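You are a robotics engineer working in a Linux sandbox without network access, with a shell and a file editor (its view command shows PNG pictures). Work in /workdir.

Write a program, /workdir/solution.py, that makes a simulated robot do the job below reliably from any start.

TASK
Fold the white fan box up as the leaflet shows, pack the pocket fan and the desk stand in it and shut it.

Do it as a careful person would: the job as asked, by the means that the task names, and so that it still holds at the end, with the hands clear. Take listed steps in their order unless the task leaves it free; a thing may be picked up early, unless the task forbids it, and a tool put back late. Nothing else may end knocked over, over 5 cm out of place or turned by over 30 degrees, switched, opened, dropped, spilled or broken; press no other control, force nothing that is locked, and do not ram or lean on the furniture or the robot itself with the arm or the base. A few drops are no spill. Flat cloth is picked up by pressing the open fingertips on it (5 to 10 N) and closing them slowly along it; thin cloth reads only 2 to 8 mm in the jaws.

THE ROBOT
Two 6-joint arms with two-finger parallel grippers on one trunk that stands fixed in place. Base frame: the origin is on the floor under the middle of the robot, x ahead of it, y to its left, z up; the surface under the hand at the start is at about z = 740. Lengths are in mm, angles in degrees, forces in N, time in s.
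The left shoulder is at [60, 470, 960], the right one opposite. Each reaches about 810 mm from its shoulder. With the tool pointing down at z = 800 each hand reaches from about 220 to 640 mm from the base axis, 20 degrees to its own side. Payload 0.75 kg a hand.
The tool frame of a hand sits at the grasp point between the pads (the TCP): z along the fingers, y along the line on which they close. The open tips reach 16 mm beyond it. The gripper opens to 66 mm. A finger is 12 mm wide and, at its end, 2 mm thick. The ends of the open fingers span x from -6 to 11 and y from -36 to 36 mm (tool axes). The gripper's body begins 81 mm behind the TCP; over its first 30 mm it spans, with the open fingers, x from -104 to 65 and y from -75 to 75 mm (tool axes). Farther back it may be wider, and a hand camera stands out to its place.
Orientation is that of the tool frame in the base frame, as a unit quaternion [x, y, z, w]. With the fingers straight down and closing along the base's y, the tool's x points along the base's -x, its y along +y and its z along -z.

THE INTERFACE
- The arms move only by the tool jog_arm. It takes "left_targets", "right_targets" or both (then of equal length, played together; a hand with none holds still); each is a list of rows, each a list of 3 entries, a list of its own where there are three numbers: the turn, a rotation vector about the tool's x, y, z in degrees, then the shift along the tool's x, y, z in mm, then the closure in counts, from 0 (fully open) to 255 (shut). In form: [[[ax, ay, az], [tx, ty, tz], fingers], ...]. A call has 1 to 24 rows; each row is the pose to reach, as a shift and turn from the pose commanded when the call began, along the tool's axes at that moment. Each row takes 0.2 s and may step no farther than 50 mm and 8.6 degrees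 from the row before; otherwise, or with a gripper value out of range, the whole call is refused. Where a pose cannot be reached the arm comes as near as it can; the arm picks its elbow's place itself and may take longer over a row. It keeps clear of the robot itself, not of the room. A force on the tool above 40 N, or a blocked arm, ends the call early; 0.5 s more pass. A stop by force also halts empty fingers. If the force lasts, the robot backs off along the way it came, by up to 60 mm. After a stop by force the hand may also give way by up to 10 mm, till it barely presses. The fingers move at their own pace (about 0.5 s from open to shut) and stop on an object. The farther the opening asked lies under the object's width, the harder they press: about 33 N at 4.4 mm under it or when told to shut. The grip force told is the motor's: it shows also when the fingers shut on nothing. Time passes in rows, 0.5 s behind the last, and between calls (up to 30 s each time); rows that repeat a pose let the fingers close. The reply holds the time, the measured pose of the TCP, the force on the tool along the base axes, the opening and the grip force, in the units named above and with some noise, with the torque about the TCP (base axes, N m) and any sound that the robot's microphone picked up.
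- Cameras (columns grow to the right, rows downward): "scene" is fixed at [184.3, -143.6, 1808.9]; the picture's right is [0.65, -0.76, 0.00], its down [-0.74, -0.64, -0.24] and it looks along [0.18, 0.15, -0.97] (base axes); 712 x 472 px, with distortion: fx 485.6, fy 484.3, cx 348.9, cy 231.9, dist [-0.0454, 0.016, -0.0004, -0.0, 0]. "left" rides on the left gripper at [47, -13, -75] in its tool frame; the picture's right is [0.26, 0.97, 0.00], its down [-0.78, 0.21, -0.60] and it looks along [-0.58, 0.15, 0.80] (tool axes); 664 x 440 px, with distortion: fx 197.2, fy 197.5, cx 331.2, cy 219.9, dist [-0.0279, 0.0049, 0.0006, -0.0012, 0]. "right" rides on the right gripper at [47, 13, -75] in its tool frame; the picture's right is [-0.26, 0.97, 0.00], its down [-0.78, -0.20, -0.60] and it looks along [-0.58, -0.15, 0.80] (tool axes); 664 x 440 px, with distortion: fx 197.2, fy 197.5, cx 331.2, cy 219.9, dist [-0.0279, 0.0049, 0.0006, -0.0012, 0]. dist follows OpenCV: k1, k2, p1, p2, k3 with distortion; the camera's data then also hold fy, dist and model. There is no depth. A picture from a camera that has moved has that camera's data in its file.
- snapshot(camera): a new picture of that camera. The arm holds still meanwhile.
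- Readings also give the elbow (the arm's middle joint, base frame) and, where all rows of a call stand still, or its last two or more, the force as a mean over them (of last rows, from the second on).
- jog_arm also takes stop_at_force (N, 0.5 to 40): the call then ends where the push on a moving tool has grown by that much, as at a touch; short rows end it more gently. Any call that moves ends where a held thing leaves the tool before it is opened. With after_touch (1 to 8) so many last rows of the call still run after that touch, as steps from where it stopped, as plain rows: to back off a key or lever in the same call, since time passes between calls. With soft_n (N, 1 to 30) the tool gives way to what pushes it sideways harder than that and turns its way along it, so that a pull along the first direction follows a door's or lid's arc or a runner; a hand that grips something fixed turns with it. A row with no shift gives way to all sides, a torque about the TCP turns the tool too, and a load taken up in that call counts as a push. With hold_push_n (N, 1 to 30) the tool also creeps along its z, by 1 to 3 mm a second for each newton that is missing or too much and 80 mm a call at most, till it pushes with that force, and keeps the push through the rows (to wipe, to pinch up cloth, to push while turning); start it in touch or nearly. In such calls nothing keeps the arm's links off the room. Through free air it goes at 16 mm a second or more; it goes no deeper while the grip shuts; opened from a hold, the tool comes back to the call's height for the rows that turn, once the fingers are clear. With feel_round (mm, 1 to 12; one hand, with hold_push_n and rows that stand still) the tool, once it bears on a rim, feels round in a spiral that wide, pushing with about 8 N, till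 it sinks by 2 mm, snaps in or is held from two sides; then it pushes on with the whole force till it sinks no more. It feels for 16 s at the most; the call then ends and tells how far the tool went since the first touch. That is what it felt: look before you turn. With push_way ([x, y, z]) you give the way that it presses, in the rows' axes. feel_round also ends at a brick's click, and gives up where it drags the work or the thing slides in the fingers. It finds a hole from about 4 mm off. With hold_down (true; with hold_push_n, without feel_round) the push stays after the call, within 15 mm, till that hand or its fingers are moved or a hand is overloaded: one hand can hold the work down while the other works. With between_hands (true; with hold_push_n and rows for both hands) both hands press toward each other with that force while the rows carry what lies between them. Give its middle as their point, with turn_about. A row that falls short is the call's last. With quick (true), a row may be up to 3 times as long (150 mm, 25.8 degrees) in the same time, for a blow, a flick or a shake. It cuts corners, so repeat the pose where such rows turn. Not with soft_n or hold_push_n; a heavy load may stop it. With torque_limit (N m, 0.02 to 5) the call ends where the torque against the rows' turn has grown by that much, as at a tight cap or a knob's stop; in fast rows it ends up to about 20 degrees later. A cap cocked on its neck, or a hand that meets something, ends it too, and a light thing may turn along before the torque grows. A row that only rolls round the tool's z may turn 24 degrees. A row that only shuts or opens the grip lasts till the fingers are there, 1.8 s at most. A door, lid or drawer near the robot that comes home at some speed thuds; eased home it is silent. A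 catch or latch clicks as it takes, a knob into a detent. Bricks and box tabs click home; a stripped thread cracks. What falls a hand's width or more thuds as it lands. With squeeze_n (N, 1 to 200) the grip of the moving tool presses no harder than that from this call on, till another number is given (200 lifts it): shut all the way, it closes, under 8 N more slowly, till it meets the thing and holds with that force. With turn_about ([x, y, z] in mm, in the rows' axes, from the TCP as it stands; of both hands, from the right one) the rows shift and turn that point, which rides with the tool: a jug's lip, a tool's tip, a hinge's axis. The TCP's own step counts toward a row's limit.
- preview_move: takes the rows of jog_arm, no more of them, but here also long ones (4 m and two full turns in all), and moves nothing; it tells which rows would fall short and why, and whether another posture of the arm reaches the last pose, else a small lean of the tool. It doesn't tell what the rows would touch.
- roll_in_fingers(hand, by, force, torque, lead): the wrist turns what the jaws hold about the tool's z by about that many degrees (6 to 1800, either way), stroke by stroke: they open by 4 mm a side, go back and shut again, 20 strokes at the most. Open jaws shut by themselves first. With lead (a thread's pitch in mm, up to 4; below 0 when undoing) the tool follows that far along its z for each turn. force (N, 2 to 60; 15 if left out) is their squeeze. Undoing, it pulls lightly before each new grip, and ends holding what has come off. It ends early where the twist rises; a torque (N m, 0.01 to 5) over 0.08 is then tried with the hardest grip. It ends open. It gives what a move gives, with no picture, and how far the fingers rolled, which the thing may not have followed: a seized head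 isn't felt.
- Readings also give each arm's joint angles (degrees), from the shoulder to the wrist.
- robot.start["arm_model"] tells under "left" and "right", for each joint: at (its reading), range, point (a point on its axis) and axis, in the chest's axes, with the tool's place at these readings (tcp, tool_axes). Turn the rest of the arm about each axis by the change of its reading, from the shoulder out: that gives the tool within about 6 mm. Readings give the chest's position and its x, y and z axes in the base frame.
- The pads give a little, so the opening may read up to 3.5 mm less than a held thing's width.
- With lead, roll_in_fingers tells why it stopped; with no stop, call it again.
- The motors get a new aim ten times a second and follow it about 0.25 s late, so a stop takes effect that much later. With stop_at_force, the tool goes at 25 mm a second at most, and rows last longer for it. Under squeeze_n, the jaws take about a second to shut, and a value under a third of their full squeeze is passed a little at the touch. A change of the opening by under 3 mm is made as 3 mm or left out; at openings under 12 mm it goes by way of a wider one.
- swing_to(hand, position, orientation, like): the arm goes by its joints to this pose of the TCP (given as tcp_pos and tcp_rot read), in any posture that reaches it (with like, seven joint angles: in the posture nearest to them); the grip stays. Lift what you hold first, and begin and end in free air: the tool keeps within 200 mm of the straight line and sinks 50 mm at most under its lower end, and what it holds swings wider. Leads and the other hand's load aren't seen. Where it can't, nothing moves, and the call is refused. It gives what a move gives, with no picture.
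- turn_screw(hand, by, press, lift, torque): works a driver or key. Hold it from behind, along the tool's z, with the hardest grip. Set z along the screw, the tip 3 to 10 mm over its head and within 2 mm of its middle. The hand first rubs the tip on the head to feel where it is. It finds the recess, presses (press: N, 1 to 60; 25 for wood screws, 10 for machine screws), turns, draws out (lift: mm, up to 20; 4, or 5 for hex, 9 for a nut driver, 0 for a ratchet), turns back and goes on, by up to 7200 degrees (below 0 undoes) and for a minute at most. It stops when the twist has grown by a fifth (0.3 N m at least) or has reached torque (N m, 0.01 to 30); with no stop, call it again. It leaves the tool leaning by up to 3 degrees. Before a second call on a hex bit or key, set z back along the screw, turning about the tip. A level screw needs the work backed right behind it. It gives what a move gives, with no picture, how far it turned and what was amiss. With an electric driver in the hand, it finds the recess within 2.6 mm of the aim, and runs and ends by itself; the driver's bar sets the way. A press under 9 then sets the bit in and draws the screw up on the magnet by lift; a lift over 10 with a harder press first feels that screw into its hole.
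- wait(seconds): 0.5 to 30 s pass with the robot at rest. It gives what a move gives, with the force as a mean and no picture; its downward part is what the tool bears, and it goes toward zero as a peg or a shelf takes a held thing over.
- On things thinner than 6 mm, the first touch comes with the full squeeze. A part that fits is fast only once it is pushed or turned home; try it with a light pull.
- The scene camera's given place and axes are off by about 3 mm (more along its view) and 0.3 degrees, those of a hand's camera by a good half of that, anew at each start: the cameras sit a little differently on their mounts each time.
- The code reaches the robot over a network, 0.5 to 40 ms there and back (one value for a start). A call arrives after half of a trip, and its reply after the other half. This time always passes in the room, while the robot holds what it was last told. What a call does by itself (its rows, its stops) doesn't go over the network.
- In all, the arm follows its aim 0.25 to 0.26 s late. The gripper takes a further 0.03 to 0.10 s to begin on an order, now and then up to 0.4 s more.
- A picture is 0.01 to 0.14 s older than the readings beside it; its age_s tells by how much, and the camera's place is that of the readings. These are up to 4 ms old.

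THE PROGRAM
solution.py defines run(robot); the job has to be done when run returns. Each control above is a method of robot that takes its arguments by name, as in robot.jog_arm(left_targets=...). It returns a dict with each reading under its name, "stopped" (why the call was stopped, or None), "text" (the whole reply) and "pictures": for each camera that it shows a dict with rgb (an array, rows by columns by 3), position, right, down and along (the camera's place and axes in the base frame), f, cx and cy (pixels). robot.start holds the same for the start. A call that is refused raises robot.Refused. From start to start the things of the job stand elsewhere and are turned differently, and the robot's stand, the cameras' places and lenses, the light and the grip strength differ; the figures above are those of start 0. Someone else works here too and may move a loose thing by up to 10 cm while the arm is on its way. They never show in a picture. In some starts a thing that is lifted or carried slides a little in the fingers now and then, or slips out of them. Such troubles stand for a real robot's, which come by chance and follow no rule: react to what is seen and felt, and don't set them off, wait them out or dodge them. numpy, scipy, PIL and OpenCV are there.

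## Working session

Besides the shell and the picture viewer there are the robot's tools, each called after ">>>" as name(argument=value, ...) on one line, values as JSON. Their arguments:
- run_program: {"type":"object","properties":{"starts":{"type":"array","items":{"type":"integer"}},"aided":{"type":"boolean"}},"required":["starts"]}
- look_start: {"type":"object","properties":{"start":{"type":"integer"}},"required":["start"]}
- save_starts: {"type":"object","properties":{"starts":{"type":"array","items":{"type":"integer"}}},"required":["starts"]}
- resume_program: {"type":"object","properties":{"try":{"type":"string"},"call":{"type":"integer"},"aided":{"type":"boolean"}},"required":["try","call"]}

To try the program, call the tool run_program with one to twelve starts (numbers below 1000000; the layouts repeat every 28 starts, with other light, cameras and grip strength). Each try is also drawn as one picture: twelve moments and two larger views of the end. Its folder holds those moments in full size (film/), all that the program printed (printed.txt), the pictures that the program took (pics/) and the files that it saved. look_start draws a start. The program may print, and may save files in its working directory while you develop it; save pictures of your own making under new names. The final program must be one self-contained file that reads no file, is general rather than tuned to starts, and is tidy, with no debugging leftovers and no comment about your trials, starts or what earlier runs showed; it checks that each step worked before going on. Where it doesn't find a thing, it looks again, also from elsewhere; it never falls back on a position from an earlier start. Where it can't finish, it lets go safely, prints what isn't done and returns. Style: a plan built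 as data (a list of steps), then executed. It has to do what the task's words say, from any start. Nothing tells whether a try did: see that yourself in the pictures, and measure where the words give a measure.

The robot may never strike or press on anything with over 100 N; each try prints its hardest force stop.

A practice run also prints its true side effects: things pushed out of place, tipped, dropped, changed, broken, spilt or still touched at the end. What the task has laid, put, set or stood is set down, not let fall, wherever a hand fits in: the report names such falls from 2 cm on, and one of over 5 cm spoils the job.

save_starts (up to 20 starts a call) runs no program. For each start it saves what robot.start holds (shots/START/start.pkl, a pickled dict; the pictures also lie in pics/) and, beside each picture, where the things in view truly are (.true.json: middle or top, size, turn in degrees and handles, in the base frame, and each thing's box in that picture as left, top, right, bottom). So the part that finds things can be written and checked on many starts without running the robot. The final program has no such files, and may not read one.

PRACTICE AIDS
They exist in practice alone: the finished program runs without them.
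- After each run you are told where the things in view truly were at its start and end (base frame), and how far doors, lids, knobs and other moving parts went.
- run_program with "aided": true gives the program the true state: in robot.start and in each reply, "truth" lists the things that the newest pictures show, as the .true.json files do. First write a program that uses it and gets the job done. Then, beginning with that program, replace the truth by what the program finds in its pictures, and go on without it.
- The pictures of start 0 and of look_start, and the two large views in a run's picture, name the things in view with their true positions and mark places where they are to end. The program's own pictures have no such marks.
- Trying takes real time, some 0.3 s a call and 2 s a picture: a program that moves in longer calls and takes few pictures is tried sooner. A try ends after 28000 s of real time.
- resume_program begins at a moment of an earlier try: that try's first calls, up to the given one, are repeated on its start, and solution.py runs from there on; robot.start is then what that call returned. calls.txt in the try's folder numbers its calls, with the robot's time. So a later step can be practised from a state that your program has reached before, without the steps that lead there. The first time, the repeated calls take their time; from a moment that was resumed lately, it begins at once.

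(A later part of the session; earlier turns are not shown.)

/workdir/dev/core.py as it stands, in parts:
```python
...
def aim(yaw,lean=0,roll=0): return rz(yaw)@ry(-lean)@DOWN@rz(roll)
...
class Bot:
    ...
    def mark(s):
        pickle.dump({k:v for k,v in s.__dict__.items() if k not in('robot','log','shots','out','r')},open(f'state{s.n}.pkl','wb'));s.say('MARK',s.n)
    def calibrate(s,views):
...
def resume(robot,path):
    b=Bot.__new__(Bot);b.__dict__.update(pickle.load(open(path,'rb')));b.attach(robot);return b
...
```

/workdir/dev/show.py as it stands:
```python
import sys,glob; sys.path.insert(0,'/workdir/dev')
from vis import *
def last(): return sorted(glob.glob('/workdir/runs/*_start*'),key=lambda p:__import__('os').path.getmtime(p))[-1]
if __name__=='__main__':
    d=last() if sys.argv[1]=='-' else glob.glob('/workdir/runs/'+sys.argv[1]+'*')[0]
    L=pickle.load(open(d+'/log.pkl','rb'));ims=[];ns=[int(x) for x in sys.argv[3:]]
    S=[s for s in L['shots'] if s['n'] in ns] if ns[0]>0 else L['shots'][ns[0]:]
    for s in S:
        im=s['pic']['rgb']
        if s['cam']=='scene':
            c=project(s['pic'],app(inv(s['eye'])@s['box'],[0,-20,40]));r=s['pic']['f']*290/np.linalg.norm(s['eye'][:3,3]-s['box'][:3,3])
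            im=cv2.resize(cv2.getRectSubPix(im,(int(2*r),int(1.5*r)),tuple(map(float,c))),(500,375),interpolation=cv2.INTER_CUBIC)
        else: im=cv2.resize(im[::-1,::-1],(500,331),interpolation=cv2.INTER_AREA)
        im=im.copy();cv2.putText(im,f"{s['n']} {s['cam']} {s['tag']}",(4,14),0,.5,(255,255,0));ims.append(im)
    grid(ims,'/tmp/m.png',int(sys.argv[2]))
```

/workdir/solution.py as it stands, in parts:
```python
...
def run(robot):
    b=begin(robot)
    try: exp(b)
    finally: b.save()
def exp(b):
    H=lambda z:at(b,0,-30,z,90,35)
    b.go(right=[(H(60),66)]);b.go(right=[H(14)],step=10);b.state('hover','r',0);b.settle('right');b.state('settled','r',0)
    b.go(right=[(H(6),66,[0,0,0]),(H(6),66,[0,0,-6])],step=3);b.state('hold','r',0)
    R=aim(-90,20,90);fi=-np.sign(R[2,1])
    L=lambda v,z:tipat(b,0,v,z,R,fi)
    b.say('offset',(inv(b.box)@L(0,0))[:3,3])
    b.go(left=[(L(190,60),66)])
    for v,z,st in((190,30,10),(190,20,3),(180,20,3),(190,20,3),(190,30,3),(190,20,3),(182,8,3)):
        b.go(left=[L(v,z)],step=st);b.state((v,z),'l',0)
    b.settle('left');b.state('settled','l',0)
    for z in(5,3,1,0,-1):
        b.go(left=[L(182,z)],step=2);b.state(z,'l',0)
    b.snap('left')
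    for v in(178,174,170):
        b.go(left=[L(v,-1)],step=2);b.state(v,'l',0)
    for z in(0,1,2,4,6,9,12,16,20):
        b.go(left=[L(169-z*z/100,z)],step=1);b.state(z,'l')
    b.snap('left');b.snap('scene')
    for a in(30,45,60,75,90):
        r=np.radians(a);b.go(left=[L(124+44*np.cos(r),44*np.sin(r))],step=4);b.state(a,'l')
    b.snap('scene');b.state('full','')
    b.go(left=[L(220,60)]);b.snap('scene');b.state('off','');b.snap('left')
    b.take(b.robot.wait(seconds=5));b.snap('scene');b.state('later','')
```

View /tmp/m.png

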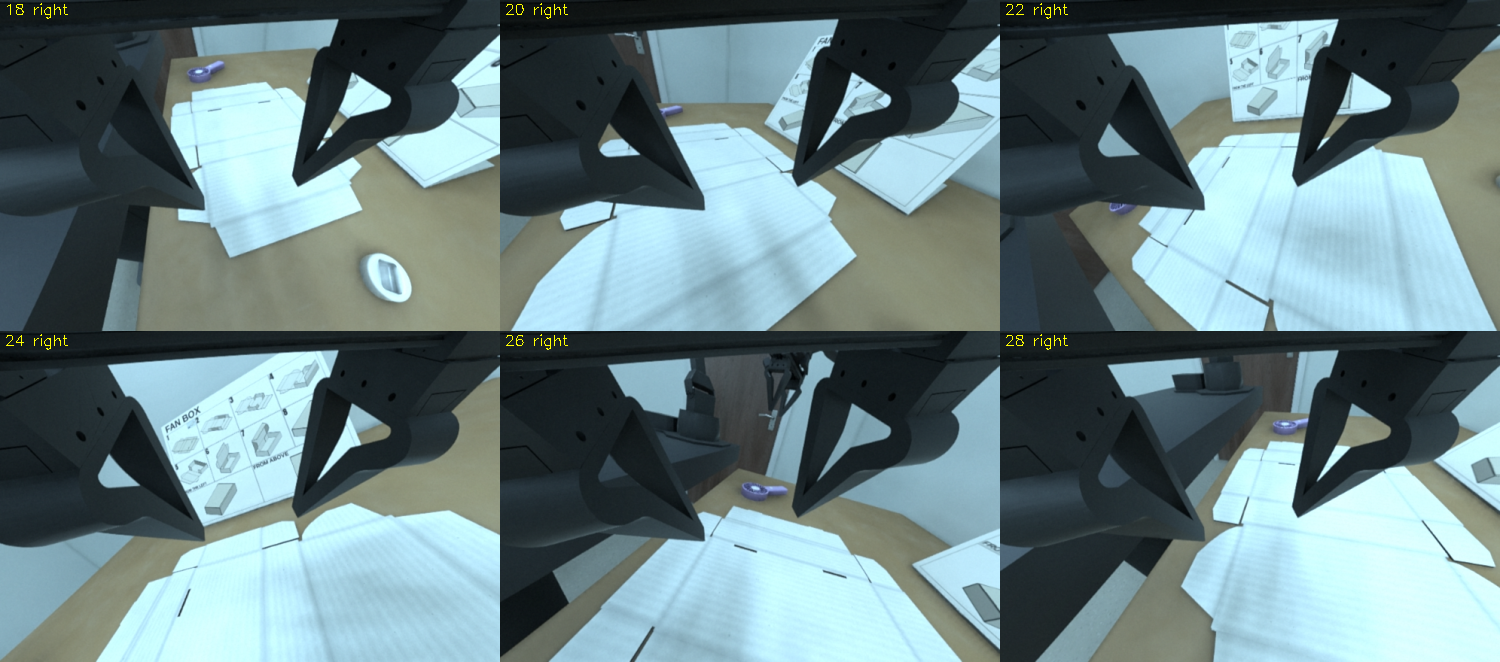

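```bash
cd /workdir; sed -i "s/aim(-90,20,90)/aim(-90,20,-90)/; s#b=begin(robot)#b=resume(robot,'/workdir/runs/007_start21/state29.pkl')#" solution.py
```

```text
(no output)
```

>>> resume_program(try="007_start21", call=29, aided=true)

```text
start 21: the program ran to its end; ended at 89 s after 44 calls; force stops 0; side effects: fan box is still touched; picture: runs/008_start21/film.png
truly, at the start (base frame, mm): white fan box middle [393.0, 94.0, 741.0], turned -178.0 degrees; pocket fan middle [329.0, 394.0, 751.0], turned 43.0 degrees; white fan box inside top [393.0, 93.0, 743.0], turned -178.0 degrees; desk stand middle [471.0, -259.0, 748.0], turned -125.0 degrees; white fan box inner wall middle [388.0, 244.0, 741.0], turned to -0.0 degrees (shut 90.0, open 0.0); white fan box wall top middle [389.0, 215.0, 741.0], turned to -0.0 degrees (shut 90.0, open 0.0); white fan box front wall middle [390.0, 185.0, 741.0], turned to -0.0 degrees (shut 90.0, open 0.0); white fan box left front ear middle [543.0, 189.0, 741.0], turned to -0.0 degrees (shut 90.0, open 0.0); white fan box right back ear middle [243.0, -1.0, 741.0], turned to 0.0 degrees (shut 90.0, open 0.0); white fan box right lid wing middle [258.0, -90.0, 741.0], turned to 0.0 degrees (shut 90.0, open 0.0); white fan box back wall middle [396.0, 4.0, 741.0], turned to -0.0 degrees (shut 90.0, open 0.0); white fan box right side middle [240.0, 89.0, 741.0], turned to 0.0 degrees (shut 90.0, open 0.0); white fan box lid middle [399.0, -82.0, 741.0], turned to -0.0 degrees (shut 90.0, open 0.0); white fan box left side middle [546.0, 99.0, 741.0], turned to 0.0 degrees (shut 90.0, open 0.0); white fan box lid flap middle [402.0, -163.0, 741.0], turned to -0.0 degrees (shut 90.0, open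 0.0); white fan box right front ear middle [237.0, 179.0, 741.0], turned to -0.0 degrees (shut 90.0, open 0.0)
truly, at the end (base frame, mm): white fan box middle [397.0, 95.0, 741.0], turned -179.0 degrees; pocket fan middle [329.0, 394.0, 751.0], turned 43.0 degrees; white fan box inside top [397.0, 93.0, 743.0], turned -179.0 degrees; desk stand middle [471.0, -259.0, 748.0], turned -125.0 degrees; white fan box back wall middle [399.0, 4.0, 741.0], turned to 0.0 degrees (shut 90.0, open 0.0); white fan box inner wall middle [394.0, 245.0, 742.0], turned to 0.0 degrees (shut 90.0, open 0.0); white fan box wall top middle [395.0, 215.0, 742.0], turned to -0.2 degrees (shut 90.0, open 0.0); white fan box front wall middle [395.0, 185.0, 742.0], turned to 0.1 degrees (shut 90.0, open 0.0); white fan box lid middle [401.0, -82.0, 741.0], turned to -0.0 degrees (shut 90.0, open 0.0); white fan box left side middle [550.0, 98.0, 742.0], turned to 0.0 degrees (shut 90.0, open 0.0); white fan box right side middle [244.0, 92.0, 742.0], turned to 0.0 degrees (shut 90.0, open 0.0); white fan box left back ear middle [552.0, 8.0, 742.0], turned to 0.0 degrees (shut 90.0, open 0.0); white fan box right back ear middle [246.0, 2.0, 742.0], turned to 0.0 degrees (shut 90.0, open 0.0); white fan box right front ear middle [243.0, 182.0, 742.0], turned to 0.0 degrees (shut 90.0, open 0.0); white fan box left lid wing middle [542.0, -82.0, 742.0], turned to 0.0 degrees (shut 90.0, open 0.0); white fan box right lid wing middle [259.0, -87.0, 742.0], turned to 0.0 degrees (shut 90.0, open 0.0)
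truly, parts that move: white fan box inner wall turns from 90 (shut) to 0 (open) degrees: -0 at the start, -0 to 6.4 on the way, 0 at the end; white fan box wall top turns from 90 (shut) to 0 (open) degrees: -0 at the start, -0.2 to 7 on the way, -0.2 at the end; white fan box front wall turns from 90 (shut) to 0 (open) degrees: -0 at the start, -0 to 7.8 on the way, 0.1 at the end; white fan box left front ear turns from 90 (shut) to 0 (open) degrees: -0 at the start, -0 to -0 on the way, 0 at the end; white fan box right back ear turns from 90 (shut) to 0 (open) degrees: 0 at the start, 0 to 0 on the way, 0 at the end; white fan box right lid wing turns from 90 (shut) to 0 (open) degrees: 0 at the start, 0 to 0 on the way, 0 at the end; white fan box back wall turns from 90 (shut) to 0 (open) degrees: -0 at the start, -0 to -0 on the way, 0 at the end; white fan box right side turns from 90 (shut) to 0 (open) degrees: 0 at the start, 0 to 0 on the way, 0 at the end
```

```bash
cd /workdir; cat $(ls -dt runs/*_start* | head -1)/out.txt; python3 dev/show.py - 3 -6
```

```text
31 hover r:0.0,-29.9,14.0 e0.0,0.1,-0.0 w66 f-6,-7,4 
31 settled r:0.0,-29.9,14.0 e0.0,0.1,-0.0 w66 f-6,-7,4 
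32 hold r:1.3,-28.5,7.5 e1.3,1.5,1.5 w66 f-1,-3,10 
32 offset [  0.  -31.   11.3]
34 (190, 30) l:-0.6,161.1,39.9 e-0.6,2.1,-1.4 w66 f2,-0,3 
35 (190, 20) l:-0.7,159.8,30.2 e-0.7,0.8,-1.1 w66 f3,-1,3 
36 (180, 20) l:2.5,149.6,29.7 e2.5,0.6,-1.6 w66 f-7,4,2 
37 (190, 20) l:-0.3,157.2,32.7 e-0.3,-1.8,1.4 w66 f5,-3,-4 
38 (190, 30) l:0.3,158.7,42.7 e0.3,-0.4,1.4 w66 f-2,1,-5 
39 (190, 20) l:-0.2,159.2,29.2 e-0.2,0.2,-2.1 w66 f1,-1,3 
40 (182, 8) l:-0.2,152.2,17.5 e-0.2,1.2,-1.8 w66 f-4,2,3 
42 settled l:-0.5,150.4,18.9 e-0.4,-0.6,-0.4 w66 f-1,1,2 
43 5 l:-1.8,151.3,15.2 e-1.8,0.3,-1.1 w66 f-3,1,2 
44 3 l:-2.0,151.6,13.3 e-2.0,0.6,-1.0 w66 f-2,1,3 
45 1 l:-0.6,151.2,11.4 e-0.6,0.2,-0.9 w66 f-0,-0,3 
46 0 l:1.2,150.8,11.3 e1.2,-0.2,0.0 w66 f-0,0,3 
47 -1 l:1.2,150.8,11.1 e1.2,-0.2,0.8 w66 f0,1,3 
49 178 l:1.6,150.6,10.3 e1.6,3.6,-0.0 w66 f-9,7,9 
50 174 l:2.2,150.2,10.4 e2.2,7.3,0.1 w66 f-12,10,11 
51 170 l:2.8,150.1,10.3 e2.8,11.1,0.0 w66 f-15,14,15 
52 0 l:3.6,145.5,10.8 e3.6,7.5,-0.5 w66 f-4,7,-2 | 395,96,741 y2
53 1 l:4.0,145.2,11.3 e4.0,7.3,-1.0 w66 f-3,7,-4 | 395,96,741 y2
54 2 l:3.9,145.3,11.6 e3.9,7.4,-1.7 w66 f-0,5,-6 | 395,96,741 y2
55 4 l:3.9,145.3,12.7 e3.9,7.5,-2.6 w66 f-1,6,-7 | 395,96,741 y2 front=1
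56 6 l:4.2,145.2,14.4 e4.2,7.6,-2.9 w66 f-1,4,-6 | 395,96,741 y2 front=2
57 9 l:4.5,145.0,17.1 e4.5,7.8,-3.1 w66 f-0,5,-6 | 395,96,741 y2 front=3 rim=1
58 12 l:4.7,144.7,20.3 e4.7,8.1,-3.0 w66 f1,4,-6 | 395,96,741 y1 front=4 inner=1 rim=2
59 16 l:4.9,144.5,24.2 e4.9,9.0,-3.1 w66 f0,5,-7 | 396,96,741 y1 front=5 inner=2 rim=2
60 20 l:4.6,143.6,27.9 e4.6,9.6,-3.4 w66 f-1,6,-7 | 396,96,741 y1 front=6 inner=3 rim=3
63 30 l:4.9,143.5,29.4 e4.9,12.4,-3.9 w66 f-2,7,-7 | 396,96,741 y1 front=6 inner=4 rim=4
64 45 l:6.9,140.2,37.8 e6.9,16.1,-4.6 w66 f-1,10,-6 | 397,95,741 y1 front=8 inner=6 rim=7
65 60 l:0.7,114.2,48.6 e0.7,-0.8,-0.8 w66 f0,0,-5 | 397,94,741 y1
66 75 l:1.4,104.7,53.1 e1.4,0.3,-0.7 w66 f-4,5,2 | 397,94,741 y1
67 90 l:1.3,92.8,53.6 e1.3,-0.2,-1.7 w66 f-6,4,2 | 397,94,741 y1
68 full | 397,94,741 y1
70 off | 397,94,741 y1
73 later | 397,95,741 y1
```

View /tmp/m.png

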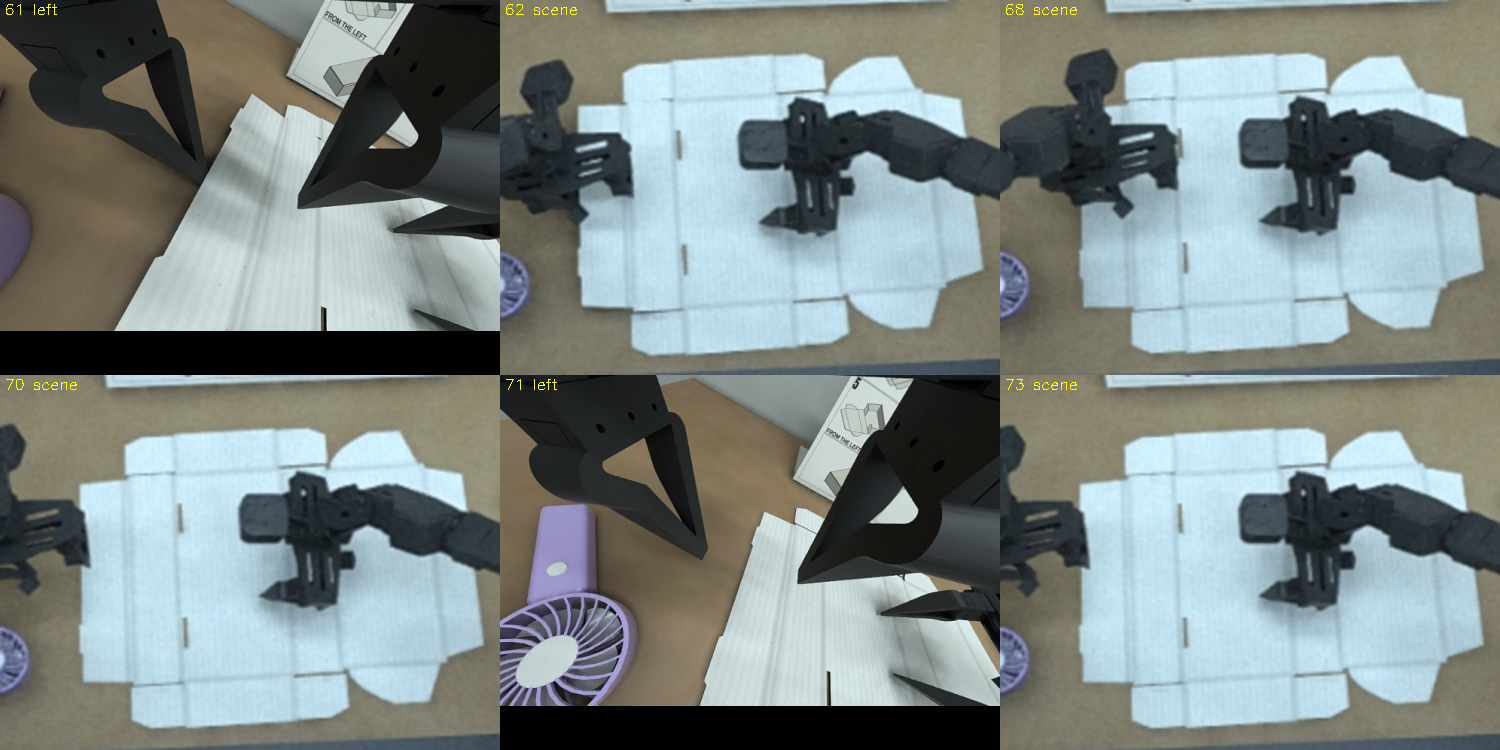

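```bash
cd /workdir; ls; cat solution.py; wc -l dev/*.py
```

```text
dev
pics
runs
shots
solution.py
start0
import sys; sys.path.insert(0,'/workdir/dev')
from core import *
def run(robot):
    b=resume(robot,'/workdir/runs/007_start21/state29.pkl')
    try: exp(b)
    finally: b.save()
def exp(b):
    H=lambda z:at(b,0,-30,z,90,35)
    b.go(right=[(H(60),66)]);b.go(right=[H(14)],step=10);b.state('hover','r',0);b.settle('right');b.state('settled','r',0)
    b.go(right=[(H(6),66,[0,0,0]),(H(6),66,[0,0,-6])],step=3);b.state('hold','r',0)
    R=aim(-90,20,-90);fi=-np.sign(R[2,1])
    L=lambda v,z:tipat(b,0,v,z,R,fi)
    b.say('offset',(inv(b.box)@L(0,0))[:3,3])
    b.go(left=[(L(190,60),66)])
    for v,z,st in((190,30,10),(190,20,3),(180,20,3),(190,20,3),(190,30,3),(190,20,3),(182,8,3)):
        b.go(left=[L(v,z)],step=st);b.state((v,z),'l',0)
    b.settle('left');b.state('settled','l',0)
    for z in(5,3,1,0,-1):
        b.go(left=[L(182,z)],step=2);b.state(z,'l',0)
    b.snap('left')
    for v in(178,174,170):
        b.go(left=[L(v,-1)],step=2);b.state(v,'l',0)
    for z in(0,1,2,4,6,9,12,16,20):
        b.go(left=[L(169-z*z/100,z)],step=1);b.state(z,'l')
    b.snap('left');b.snap('scene')
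    for a in(30,45,60,75,90):
        r=np.radians(a);b.go(left=[L(124+44*np.cos(r),44*np.sin(r))],step=4);b.state(a,'l')
    b.snap('scene');b.state('full','')
    b.go(left=[L(220,60)]);b.snap('scene');b.state('off','');b.snap('left')
    b.take(b.robot.wait(seconds=5));b.snap('scene');b.state('later','')
  133 dev/core.py
  113 dev/lib.py
   14 dev/mont.py
   15 dev/show.py
  103 dev/vis.py
  378 total
```

```bash
cd /workdir; cat dev/lib.py dev/core.py
```

```text
import numpy as np, pickle, json, cv2
from scipy.spatial.transform import Rotation as Rot
np.set_printoptions(precision=1,suppress=True,linewidth=200)
def pose(p=(0,0,0),R=None):
    T=np.eye(4);T[:3,3]=p
    if R is not None:T[:3,:3]=R
    return T
def inv(T):
    return pose(-T[:3,:3].T@T[:3,3],T[:3,:3].T)
def rexp(v): return cv2.Rodrigues(np.asarray(v,float))[0]
def rlog(R): return Rot.from_matrix(R).as_rotvec()
def rx(a): return rexp([np.radians(a),0,0])
def ry(a): return rexp([0,np.radians(a),0])
def rz(a): return rexp([0,0,np.radians(a)])
def app(T,P): return np.asarray(P,float)@T[:3,:3].T+T[:3,3]
DOWN=np.diag([-1.,1,-1])
def blend(A,B,t):
    return pose(A[:3,3]*(1-t)+B[:3,3]*t,A[:3,:3]@rexp(t*rlog(A[:3,:3].T@B[:3,:3])))
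def diff(A,B):
    return np.r_[A[:3,3]-B[:3,3],np.degrees(rlog(A[:3,:3]@B[:3,:3].T))]
J6=[0,1,3,4,5,6]
class Chain:
    def __init__(s,m,chest=(0,0,960)):
        s.q0=np.radians(m['at'])[J6];s.lim=np.radians(m['range'])[J6]
        s.pt=np.array(m['point'])[J6]+chest;s.ax=np.array(m['axis'])[J6];s.ax/=np.linalg.norm(s.ax,axis=1)[:,None]
        s.T0=pose(np.array(m['tcp'])+chest,Rot.from_matrix(np.array(m['tool_axes']).T).as_matrix())
    def fk(s,q,full=False):
        M=np.eye(4);pts=[];axs=[]
        for i in range(6):
            pts.append(app(M,s.pt[i]));axs.append(M[:3,:3]@s.ax[i])
            R=rexp(s.ax[i]*(q[i]-s.q0[i]));M=M@pose(s.pt[i]-R@s.pt[i],R)
        T=M@s.T0
        return (T,np.array(pts),np.array(axs)) if full else T
    def jac(s,q):
        T,p,a=s.fk(q,True)
        return T,np.vstack([np.cross(a,T[:3,3]-p).T,a.T])
    def ik(s,G,q):
        q=np.array(q,float);W=np.array([1,1,1,200,200,200.])
        for _ in range(40):
            T,J=s.jac(q);e=np.r_[G[:3,3]-T[:3,3],rlog(G[:3,:3]@T[:3,:3].T)]*W
            if np.abs(e).max()<.02:break
            J=J*W[:,None];d=np.linalg.solve(J.T@J+25*np.eye(6),J.T@e)
            q=np.clip(q+d*min(1,.4/np.abs(d).max()),s.lim[:,0],s.lim[:,1])
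        return q,np.linalg.norm(e)
def cam_pose(p):
    return pose(p['position'],Rot.from_matrix(np.array([p['right'],p['down'],p['along']]).T).as_matrix())
def project(p,q):
    z=np.maximum(q[...,2],1e-3);x=q[...,0]/z;y=q[...,1]/z;k1,k2,p1,p2,k3=p['dist'];r=np.minimum(x*x+y*y,6)
    s=1+k1*r+k2*r*r+k3*r**3
    return np.stack([p['f']*(x*s+2*p1*x*y+p2*(r+2*x*x))+p['cx'],p['fy']*(y*s+p1*(r+2*y*y)+2*p2*x*y)+p['cy']],-1)
def rays(p,px):
    K=np.array([[p['f'],0,p['cx']],[0,p['fy'],p['cy']],[0,0,1]])
    n=cv2.undistortPointsIter(np.asarray(px,float).reshape(-1,1,2),K,np.asarray(p['dist'],float),None,None,(3,30,1e-6)).reshape(-1,2)
    return np.c_[n,np.ones(len(n))]
def read_pose(r,h): return pose(r[h+'_tcp_pos'],Rot.from_quat(r[h+'_tcp_rot']).as_matrix())
def read_q(r,h): return np.radians(r[h+'_joint angles'])[J6]
def truth_box(tr):
    T={t['name'].replace('white fan box','').strip():t for t in tr}
    b=T[''];a=b['yaw']+180
    f,k=T.get('inner wall'),T.get('lid flap') or T.get('lid')
    if f and k and abs(f['now'])<1 and f['centre'][2]<743 and k['centre'][2]<743:
        w=np.array(f['centre'])-k['centre'];a=np.degrees(np.arctan2(w[1],w[0]))-90
    return pose([b['centre'][0],b['centre'][1],b['centre'][2]-1],rz(a))
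SHORT={'front wall':'front','wall top':'rim','inner wall':'inner','back wall':'back','lid flap':'flap','left side':'Fs','right side':'Ns','left front ear':'Ffe','right front ear':'Nfe','left back ear':'Fbe','right back ear':'Nbe','left lid wing':'Fw','right lid wing':'Nw'}
def truth_line(tr):
    o=[]
    for t in sorted(tr,key=lambda t:t['name']):
        n=t['name'].replace('white fan box','').strip()
        if n=='': o.insert(0,'| %d,%d,%d y%.0f'%(*t['centre'],(t['yaw']+360)%360-180)+(f" tilt{t['tilt']}" if t['tilt'] else ''))
        elif 'now' in t and abs(t['now'])>=1: o.append(f"{SHORT.get(n,n)}={t['now']:.0f}")
    return ' '.join(o)
class Rig:
    def __init__(s,robot):
        s.robot=robot;s.r=robot.start;s.log=[];s.shots=[];s.n=0
        s.ch={h:Chain(robot.start['arm_model'][h]) for h in('left','right')} if 'arm_model' in robot.start else pickle.load(open('/workdir/dev/chains.pkl','rb'))
        s.cmd={h:read_pose(s.r,h) for h in s.ch};s.grip={h:0 for h in s.ch}
    def take(s,r,kind):
        s.n+=1
        if 'left_tcp_pos' in r:s.r=r
        s.log.append(dict(kind=kind,cmd={h:s.cmd[h].copy() for h in s.cmd},grip=dict(s.grip),r={k:v for k,v in r.items() if k not in('pictures',)}))
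        if r.get('stopped'):print('STOP',s.n,r['stopped'])
        for l in r['text'].split('\n'):
            if not l.startswith(('left_','right_','time','chest','left joints','right joints','taken','stop')) and l.strip():print('  >>',s.n,l[:200])
        return r
    def meas(s,h): return read_pose(s.r,h)
    def q(s,h): return read_q(s.r,h)
    def swing(s,h,T):
        r=s.robot.swing_to(hand=h,position=T[:3,3].tolist(),orientation=Rot.from_matrix(T[:3,:3]).as_quat().tolist())
        s.cmd[h]=T.copy();return s.take(r,'swing')
    def rows(s,paths,**kw):
        n=max(len(p) for p in paths.values())
        for i in range(0,n,24):
            a={}
            for h,p in paths.items():
                p=(list(p)+[p[-1]]*(n-len(p)))[i:i+24];I=inv(s.cmd[h])
                a[h+'_targets']=[[np.degrees(rlog((I@T)[:3,:3])).tolist(),(I@T)[:3,3].tolist(),int(g)] for T,g in p]
                s.cmd[h],s.grip[h]=p[-1][0].copy(),p[-1][1]
            r=s.take(s.robot.jog_arm(**a,**kw),'jog')
            if r['stopped']:break
        return r
    def path(s,h,Ts,grip=None,step=30,turn=8,hold=0):
        g=s.grip[h] if grip is None else grip;A=s.cmd[h];out=[]
        for B in Ts:
            d=diff(B,A);n=max(1,int(np.ceil(max(np.linalg.norm(d[:3])/step,np.linalg.norm(d[3:])/turn))))
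            out+=[(blend(A,B,(k+1)/n),g) for k in range(n)];A=B
        return out+[(A,g)]*hold
    def move(s,h,Ts,**kw): return s.rows({h:s.path(h,Ts,**kw)})
    def snap(s,c,tag=''):
        r=s.take(s.robot.snapshot(camera=c),'snap');p=r['pictures'][c]
        s.shots.append(dict(cam=c,tag=tag,n=s.n,pic=p,r={k:v for k,v in s.r.items() if k!='pictures'},truth=r.get('truth'),cmd={h:s.cmd[h].copy() for h in s.cmd}))
        return p
    def wait(s,t): return s.take(s.robot.wait(seconds=t),'wait')
    def save(s): pickle.dump(dict(log=s.log,shots=s.shots,start=s.robot.start),open('log.pkl','wb'))
from vis import *
from scipy.optimize import least_squares
TIP=pose([0,0,16.5])
SAG=np.array([0,.114,.125,.6,.2,.8]);RUB=np.array([.03,.88,.5,.17,.26,.15]);STIFF=np.array([3,4.4,4,.85,2.5,.6])
HANDS=('left','right')
def aim(yaw,lean=0,roll=0): return rz(yaw)@ry(-lean)@DOWN@rz(roll)
class Unreachable(Exception):pass
class Arm:
    def __init__(s,name,start):
        s.name=name;s.ch=Chain(start['arm_model'][name]);s.off=np.zeros(6);s.tool=TIP.copy()
        s.mount=inv(read_pose(start,name))@cam_pose(start['pictures'][name]);s.camfix=np.eye(4)
        s.read(start);s.cmd=s.ch.fk(s.q);s.want=s.q.copy();s.way=np.zeros(6);s.grip=0;s.push=np.zeros(3);s.bias=np.zeros((2,6))
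    def read(s,r):
        q=read_q(r,s.name);T,J=s.ch.jac(q);J=J[:3];s.q=q+J.T@np.linalg.solve(J@J.T+9000*np.eye(3),np.array(r[s.name+'_tcp_pos'])-T[:3,3])
        s.force=np.array(r[s.name+'_ft_force']);s.width=r[s.name+'_grip_width']
    def tip(s,q=None): return s.ch.fk((s.q if q is None else q)+s.off)@s.tool
    def eye(s,q=None): return s.ch.fk((s.q if q is None else q)+s.off)@s.mount@s.camfix
    def solve(s,T,q):
        q,e=s.ch.ik(T@inv(s.tool),q+s.off);q=q-s.off
        if e>1 or q[2]<np.radians(14) or (q<s.ch.lim[:,0]+.04).any() or (q>s.ch.lim[:,1]-.04).any():raise Unreachable(f'{s.name} {T[:3,3]} q={np.degrees(q)} e={e:.1f}')
        return q
    def order(s,q,way,push):
        T,p,a=s.ch.fk(q,True)
        def torque(x,f,j):t=(a*np.cross(x-p,f)).sum(1)/1000;t[j+1:]=0;return t
        g=sum(torque(x,[0,0,-9.81*m],j) for m,x,j in((.8,(p[1]+p[2])/2,1),(.75,.4*p[2]+.6*p[3],2),(.4,(p[3]+p[4])/2,3),(.1,(p[4]+p[5])/2,4),(.8,app(T,[-15,0,-95]),5)))
        b=np.where(way>0,s.bias[0],s.bias[1])*np.abs(way)
        return s.ch.fk(q+np.radians(RUB*way-SAG*g+b+torque(app(T,TIP[:3,3]),push,5)/STIFF))
    def plan(s,pts,step,turn):
        """pts: (tip pose, opening or None, push or None) -> rows"""
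        A=s.tip(s.want);rows=[];q=s.want;g=s.grip;f=s.push;way=s.way
        for B,w,F in pts:
            B=A if B is None else B;G=g if w is None else 255*(1-w/66);F=f if F is None else np.array(F,float)
            d=diff(B,A);n=max(1,int(np.ceil(max(np.linalg.norm(d[:3])/step,np.linalg.norm(d[3:])/turn))))
            for k in np.arange(1,n+1)/n:
                q1=s.solve(blend(A,B,k),q);dq=np.degrees(q1-q);way=np.clip(way+dq/.06,-1,1);q=q1
                rows.append((s.order(q,way,f+(F-f)*k),g+(G-g)*k))
            A,g,f=B,G,F
        s.want,s.way,s.push=q,way,f
        return rows
class Bot:
    def __init__(s,robot):
        s.arm={h:Arm(h,robot.start) for h in HANDS};s.n=0;s.scenefix=np.eye(4);s.box=None;s.folds={};s.attach(robot)
    def attach(s,robot):s.robot=robot;s.log=[];s.shots=[];s.r=robot.start;s.out=open('out.txt','a',buffering=1)
    def say(s,*a):print(s.n,*a,file=s.out)
    def take(s,r):
        s.n+=1;s.r=r
        if 'left_tcp_pos' in r:
            for a in s.arm.values():a.read(r)
        s.log.append(dict(n=s.n,r={k:v for k,v in r.items() if k not in('pictures','text')},**{h:dict(q=a.q,want=a.want,cmd=a.cmd,push=a.push,tip=a.tip(),goal=a.tip(a.want)) for h,a in s.arm.items()}))
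        for l in r['text'].split('\n'):
            if not l.startswith(('left_','right_','time','chest','left joints','right joints','taken','stops so')) and l.strip():s.say('>>',l[:220])
        return r
    def swing(s,h,T):
        a=s.arm[h];q=a.solve(T,a.q);C=a.ch.fk(q)
        r=s.robot.swing_to(hand=h,position=C[:3,3].tolist(),orientation=Rot.from_matrix(C[:3,:3]).as_quat().tolist(),like=np.insert(np.degrees(q),2,0).tolist())
        a.cmd=C;a.way=np.zeros(6);a.push=np.zeros(3);s.take(r);a.want=a.q.copy()
    def play(s,rows,**kw):
        n=max(map(len,rows.values()));rows={h:[(s.arm[h].cmd,s.arm[h].grip)]+r+r[-1:]*(n-len(r)) for h,r in rows.items()}
        fine={h:[] for h in rows}
        for i in range(n):
            D=[diff(r[i+1][0],r[i][0]) for r in rows.values()];m=max(1,int(np.ceil(max(max(np.linalg.norm(d[:3])/48,np.linalg.norm(d[3:])/8.4) for d in D))))
            for h,r in rows.items():fine[h]+=[(blend(r[i][0],r[i+1][0],(k+1)/m),r[i+1][1]) for k in range(m)]
        n=len(fine[h]);size=int(np.ceil(n/np.ceil(n/24)))
        for i in range(0,n,size):
            arg={}
            for h,r in fine.items():
                a=s.arm[h];I=inv(a.cmd);r=r[i:i+size]
                arg[h+'_targets']=[[np.degrees(rlog((I@T)[:3,:3])).tolist(),(I@T)[:3,3].tolist(),int(round(g))] for T,g in r];a.cmd,a.grip=r[-1]
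            r=s.take(s.robot.jog_arm(**arg,**kw))
            if r['stopped'] or 'out of reach' in r['text']:raise RuntimeError('stopped')
        return r
    def go(s,step=30,turn=7,hold=0,kw={},**paths):
        rows={h:s.arm[h].plan([(p,None,None) if isinstance(p,np.ndarray) else (tuple(p)+(None,None))[:3] for p in pts],step,turn) for h,pts in paths.items()}
        n=max(map(len,rows.values()))
        return s.play({h:r+r[-1:]*(n-len(r)+hold) for h,r in rows.items()},**kw)
    def settle(s,*hands,tol=1.,tries=3):
        for _ in range(tries):
            rows={}
            for h in hands:
                a=s.arm[h];e=np.degrees(a.want-a.q)
                if np.linalg.norm(diff(a.tip(),a.tip(a.want))[:3])<tol:continue
                for j in range(6):
                    if abs(a.way[j])>.9:a.bias[int(a.way[j]<0),j]=np.clip(a.bias[int(a.way[j]<0),j]+.6*e[j],-.5,.5)
                a.way=np.where(np.abs(e)>.07,np.sign(e),0);rows[h]=[(a.order(a.want,a.way,a.push),a.grip)]
            if not rows:break
            s.play(rows)
    def snap(s,c,tag=''):
        r=s.take(s.robot.snapshot(camera=c));p=r['pictures'][c]
        v=dict(cam=c,tag=tag,n=s.n,pic=p,q={h:a.q for h,a in s.arm.items()},truth=r.get('truth'),eye=cam_pose(p)@s.scenefix if c=='scene' else s.arm[c].eye(),tips={h:a.tip() for h,a in s.arm.items()},box=s.box,folds=dict(s.folds))
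        s.shots.append(v);return v
    def state(s,tag='',hs='lr',tr=True):
        I=inv(s.box);f=lambda x,p=1:','.join(f'{v:.{p}f}' for v in x)
        s.say(tag,*[f"{h[0]}:{f((I@a.tip())[:3,3])} e{f(I[:3,:3]@diff(a.tip(),a.tip(a.want))[:3])} w{a.width:.0f} f{f(I[:3,:3]@a.force,0)}" for h,a in s.arm.items() if h[0] in hs],truth_line(s.r.get('truth',[])) if tr else '')
    def save(s):pickle.dump(dict(log=s.log,shots=s.shots),open('log.pkl','wb'))
    def mark(s):
        pickle.dump({k:v for k,v in s.__dict__.items() if k not in('robot','log','shots','out','r')},open(f'state{s.n}.pkl','wb'));s.say('MARK',s.n)
    def calibrate(s,views):
        obs=[]
        for v in views:
            C,n,rms,H=fit_view(v['pic'],inv(s.box)@v['eye'])
            if n>60 and rms<.5:
                cov=np.linalg.inv(H)*1.5**2+np.diag([.4,.4,.4,.08,.08,.08])**2;obs.append((v,C,np.linalg.cholesky(np.linalg.inv(cov)).T))
        B0=s.box
        def put(x):
            s.box=B0@pose([x[0],x[1],0],rz(x[2]));s.scenefix=twist(x[3:9])
            for a,y in zip(s.arm.values(),x[9:].reshape(2,12)):a.off=np.radians(y[:6]);a.camfix=twist(y[6:])
        sig=np.r_[50,50,20,3,3,5,.3,.3,.3,[1,1,1,2,2,2.5,2,2,2,.2,.2,.2]*2]
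        def res(x):
            put(x);r=[x/sig]
            for v,C,W in obs:
                E=cam_pose(v['pic'])@s.scenefix if v['cam']=='scene' else s.arm[v['cam']].eye(v['q'][v['cam']])
                r.append(W@diff(inv(s.box@C)@E,np.eye(4)))
            return np.concatenate(r)
        f=least_squares(res,np.zeros(33),x_scale=sig,max_nfev=8);put(f.x)
        s.say('cal',len(obs),len(views),np.linalg.norm(f.fun[33:].reshape(-1,6),axis=1),f.x[:3],f.x[9:21],f.x[21:])
def resume(robot,path):
    b=Bot.__new__(Bot);b.__dict__.update(pickle.load(open(path,'rb')));b.attach(robot);return b
def at(b,u,v,z,yaw=0,lean=0,roll=0): return b.box@pose([u,v,z],aim(yaw,lean,roll))
PARK={'left':pose([300,400,950],aim(-20)),'right':pose([300,-400,950],aim(20))}
def begin(robot):
    b=Bot(robot);b.box=truth_box(robot.start['truth'])
    [b.swing(h,PARK[h]) for h in HANDS];V=[b.snap('scene')]
    c=b.box[:3,3]
    for h,sg in(('left',1),('right',-1)):
        for x,y,z,yaw,lean,roll in((330,200,130,-90,0,0),(400,160,90,-50,20,30),(330,60,130,-90,20,-50),(450,40,110,-45,35,-30),(320,-30,110,-80,30,40),(300,120,90,-120,10,0)):
            b.go(step=45,**{h:[pose([x,sg*y+.5*(c[1]-30),740+z],aim(sg*yaw,lean,sg*roll))]});V.append(b.snap(h))
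        b.go(step=45,**{h:[PARK[h]]})
    b.calibrate(V);b.say('box err',diff(b.box,truth_box(b.r['truth'])));b.mark()
    return b

def tipat(b,u,v,z,R,finger=0,w=66):
    """Pose that puts the inner edge of one fingertip (finger=+-1 along the tool's y) at u,v,z."""
    return b.box@pose(np.array([u,v,z])-R[:,1]*finger*w/2,R)
```

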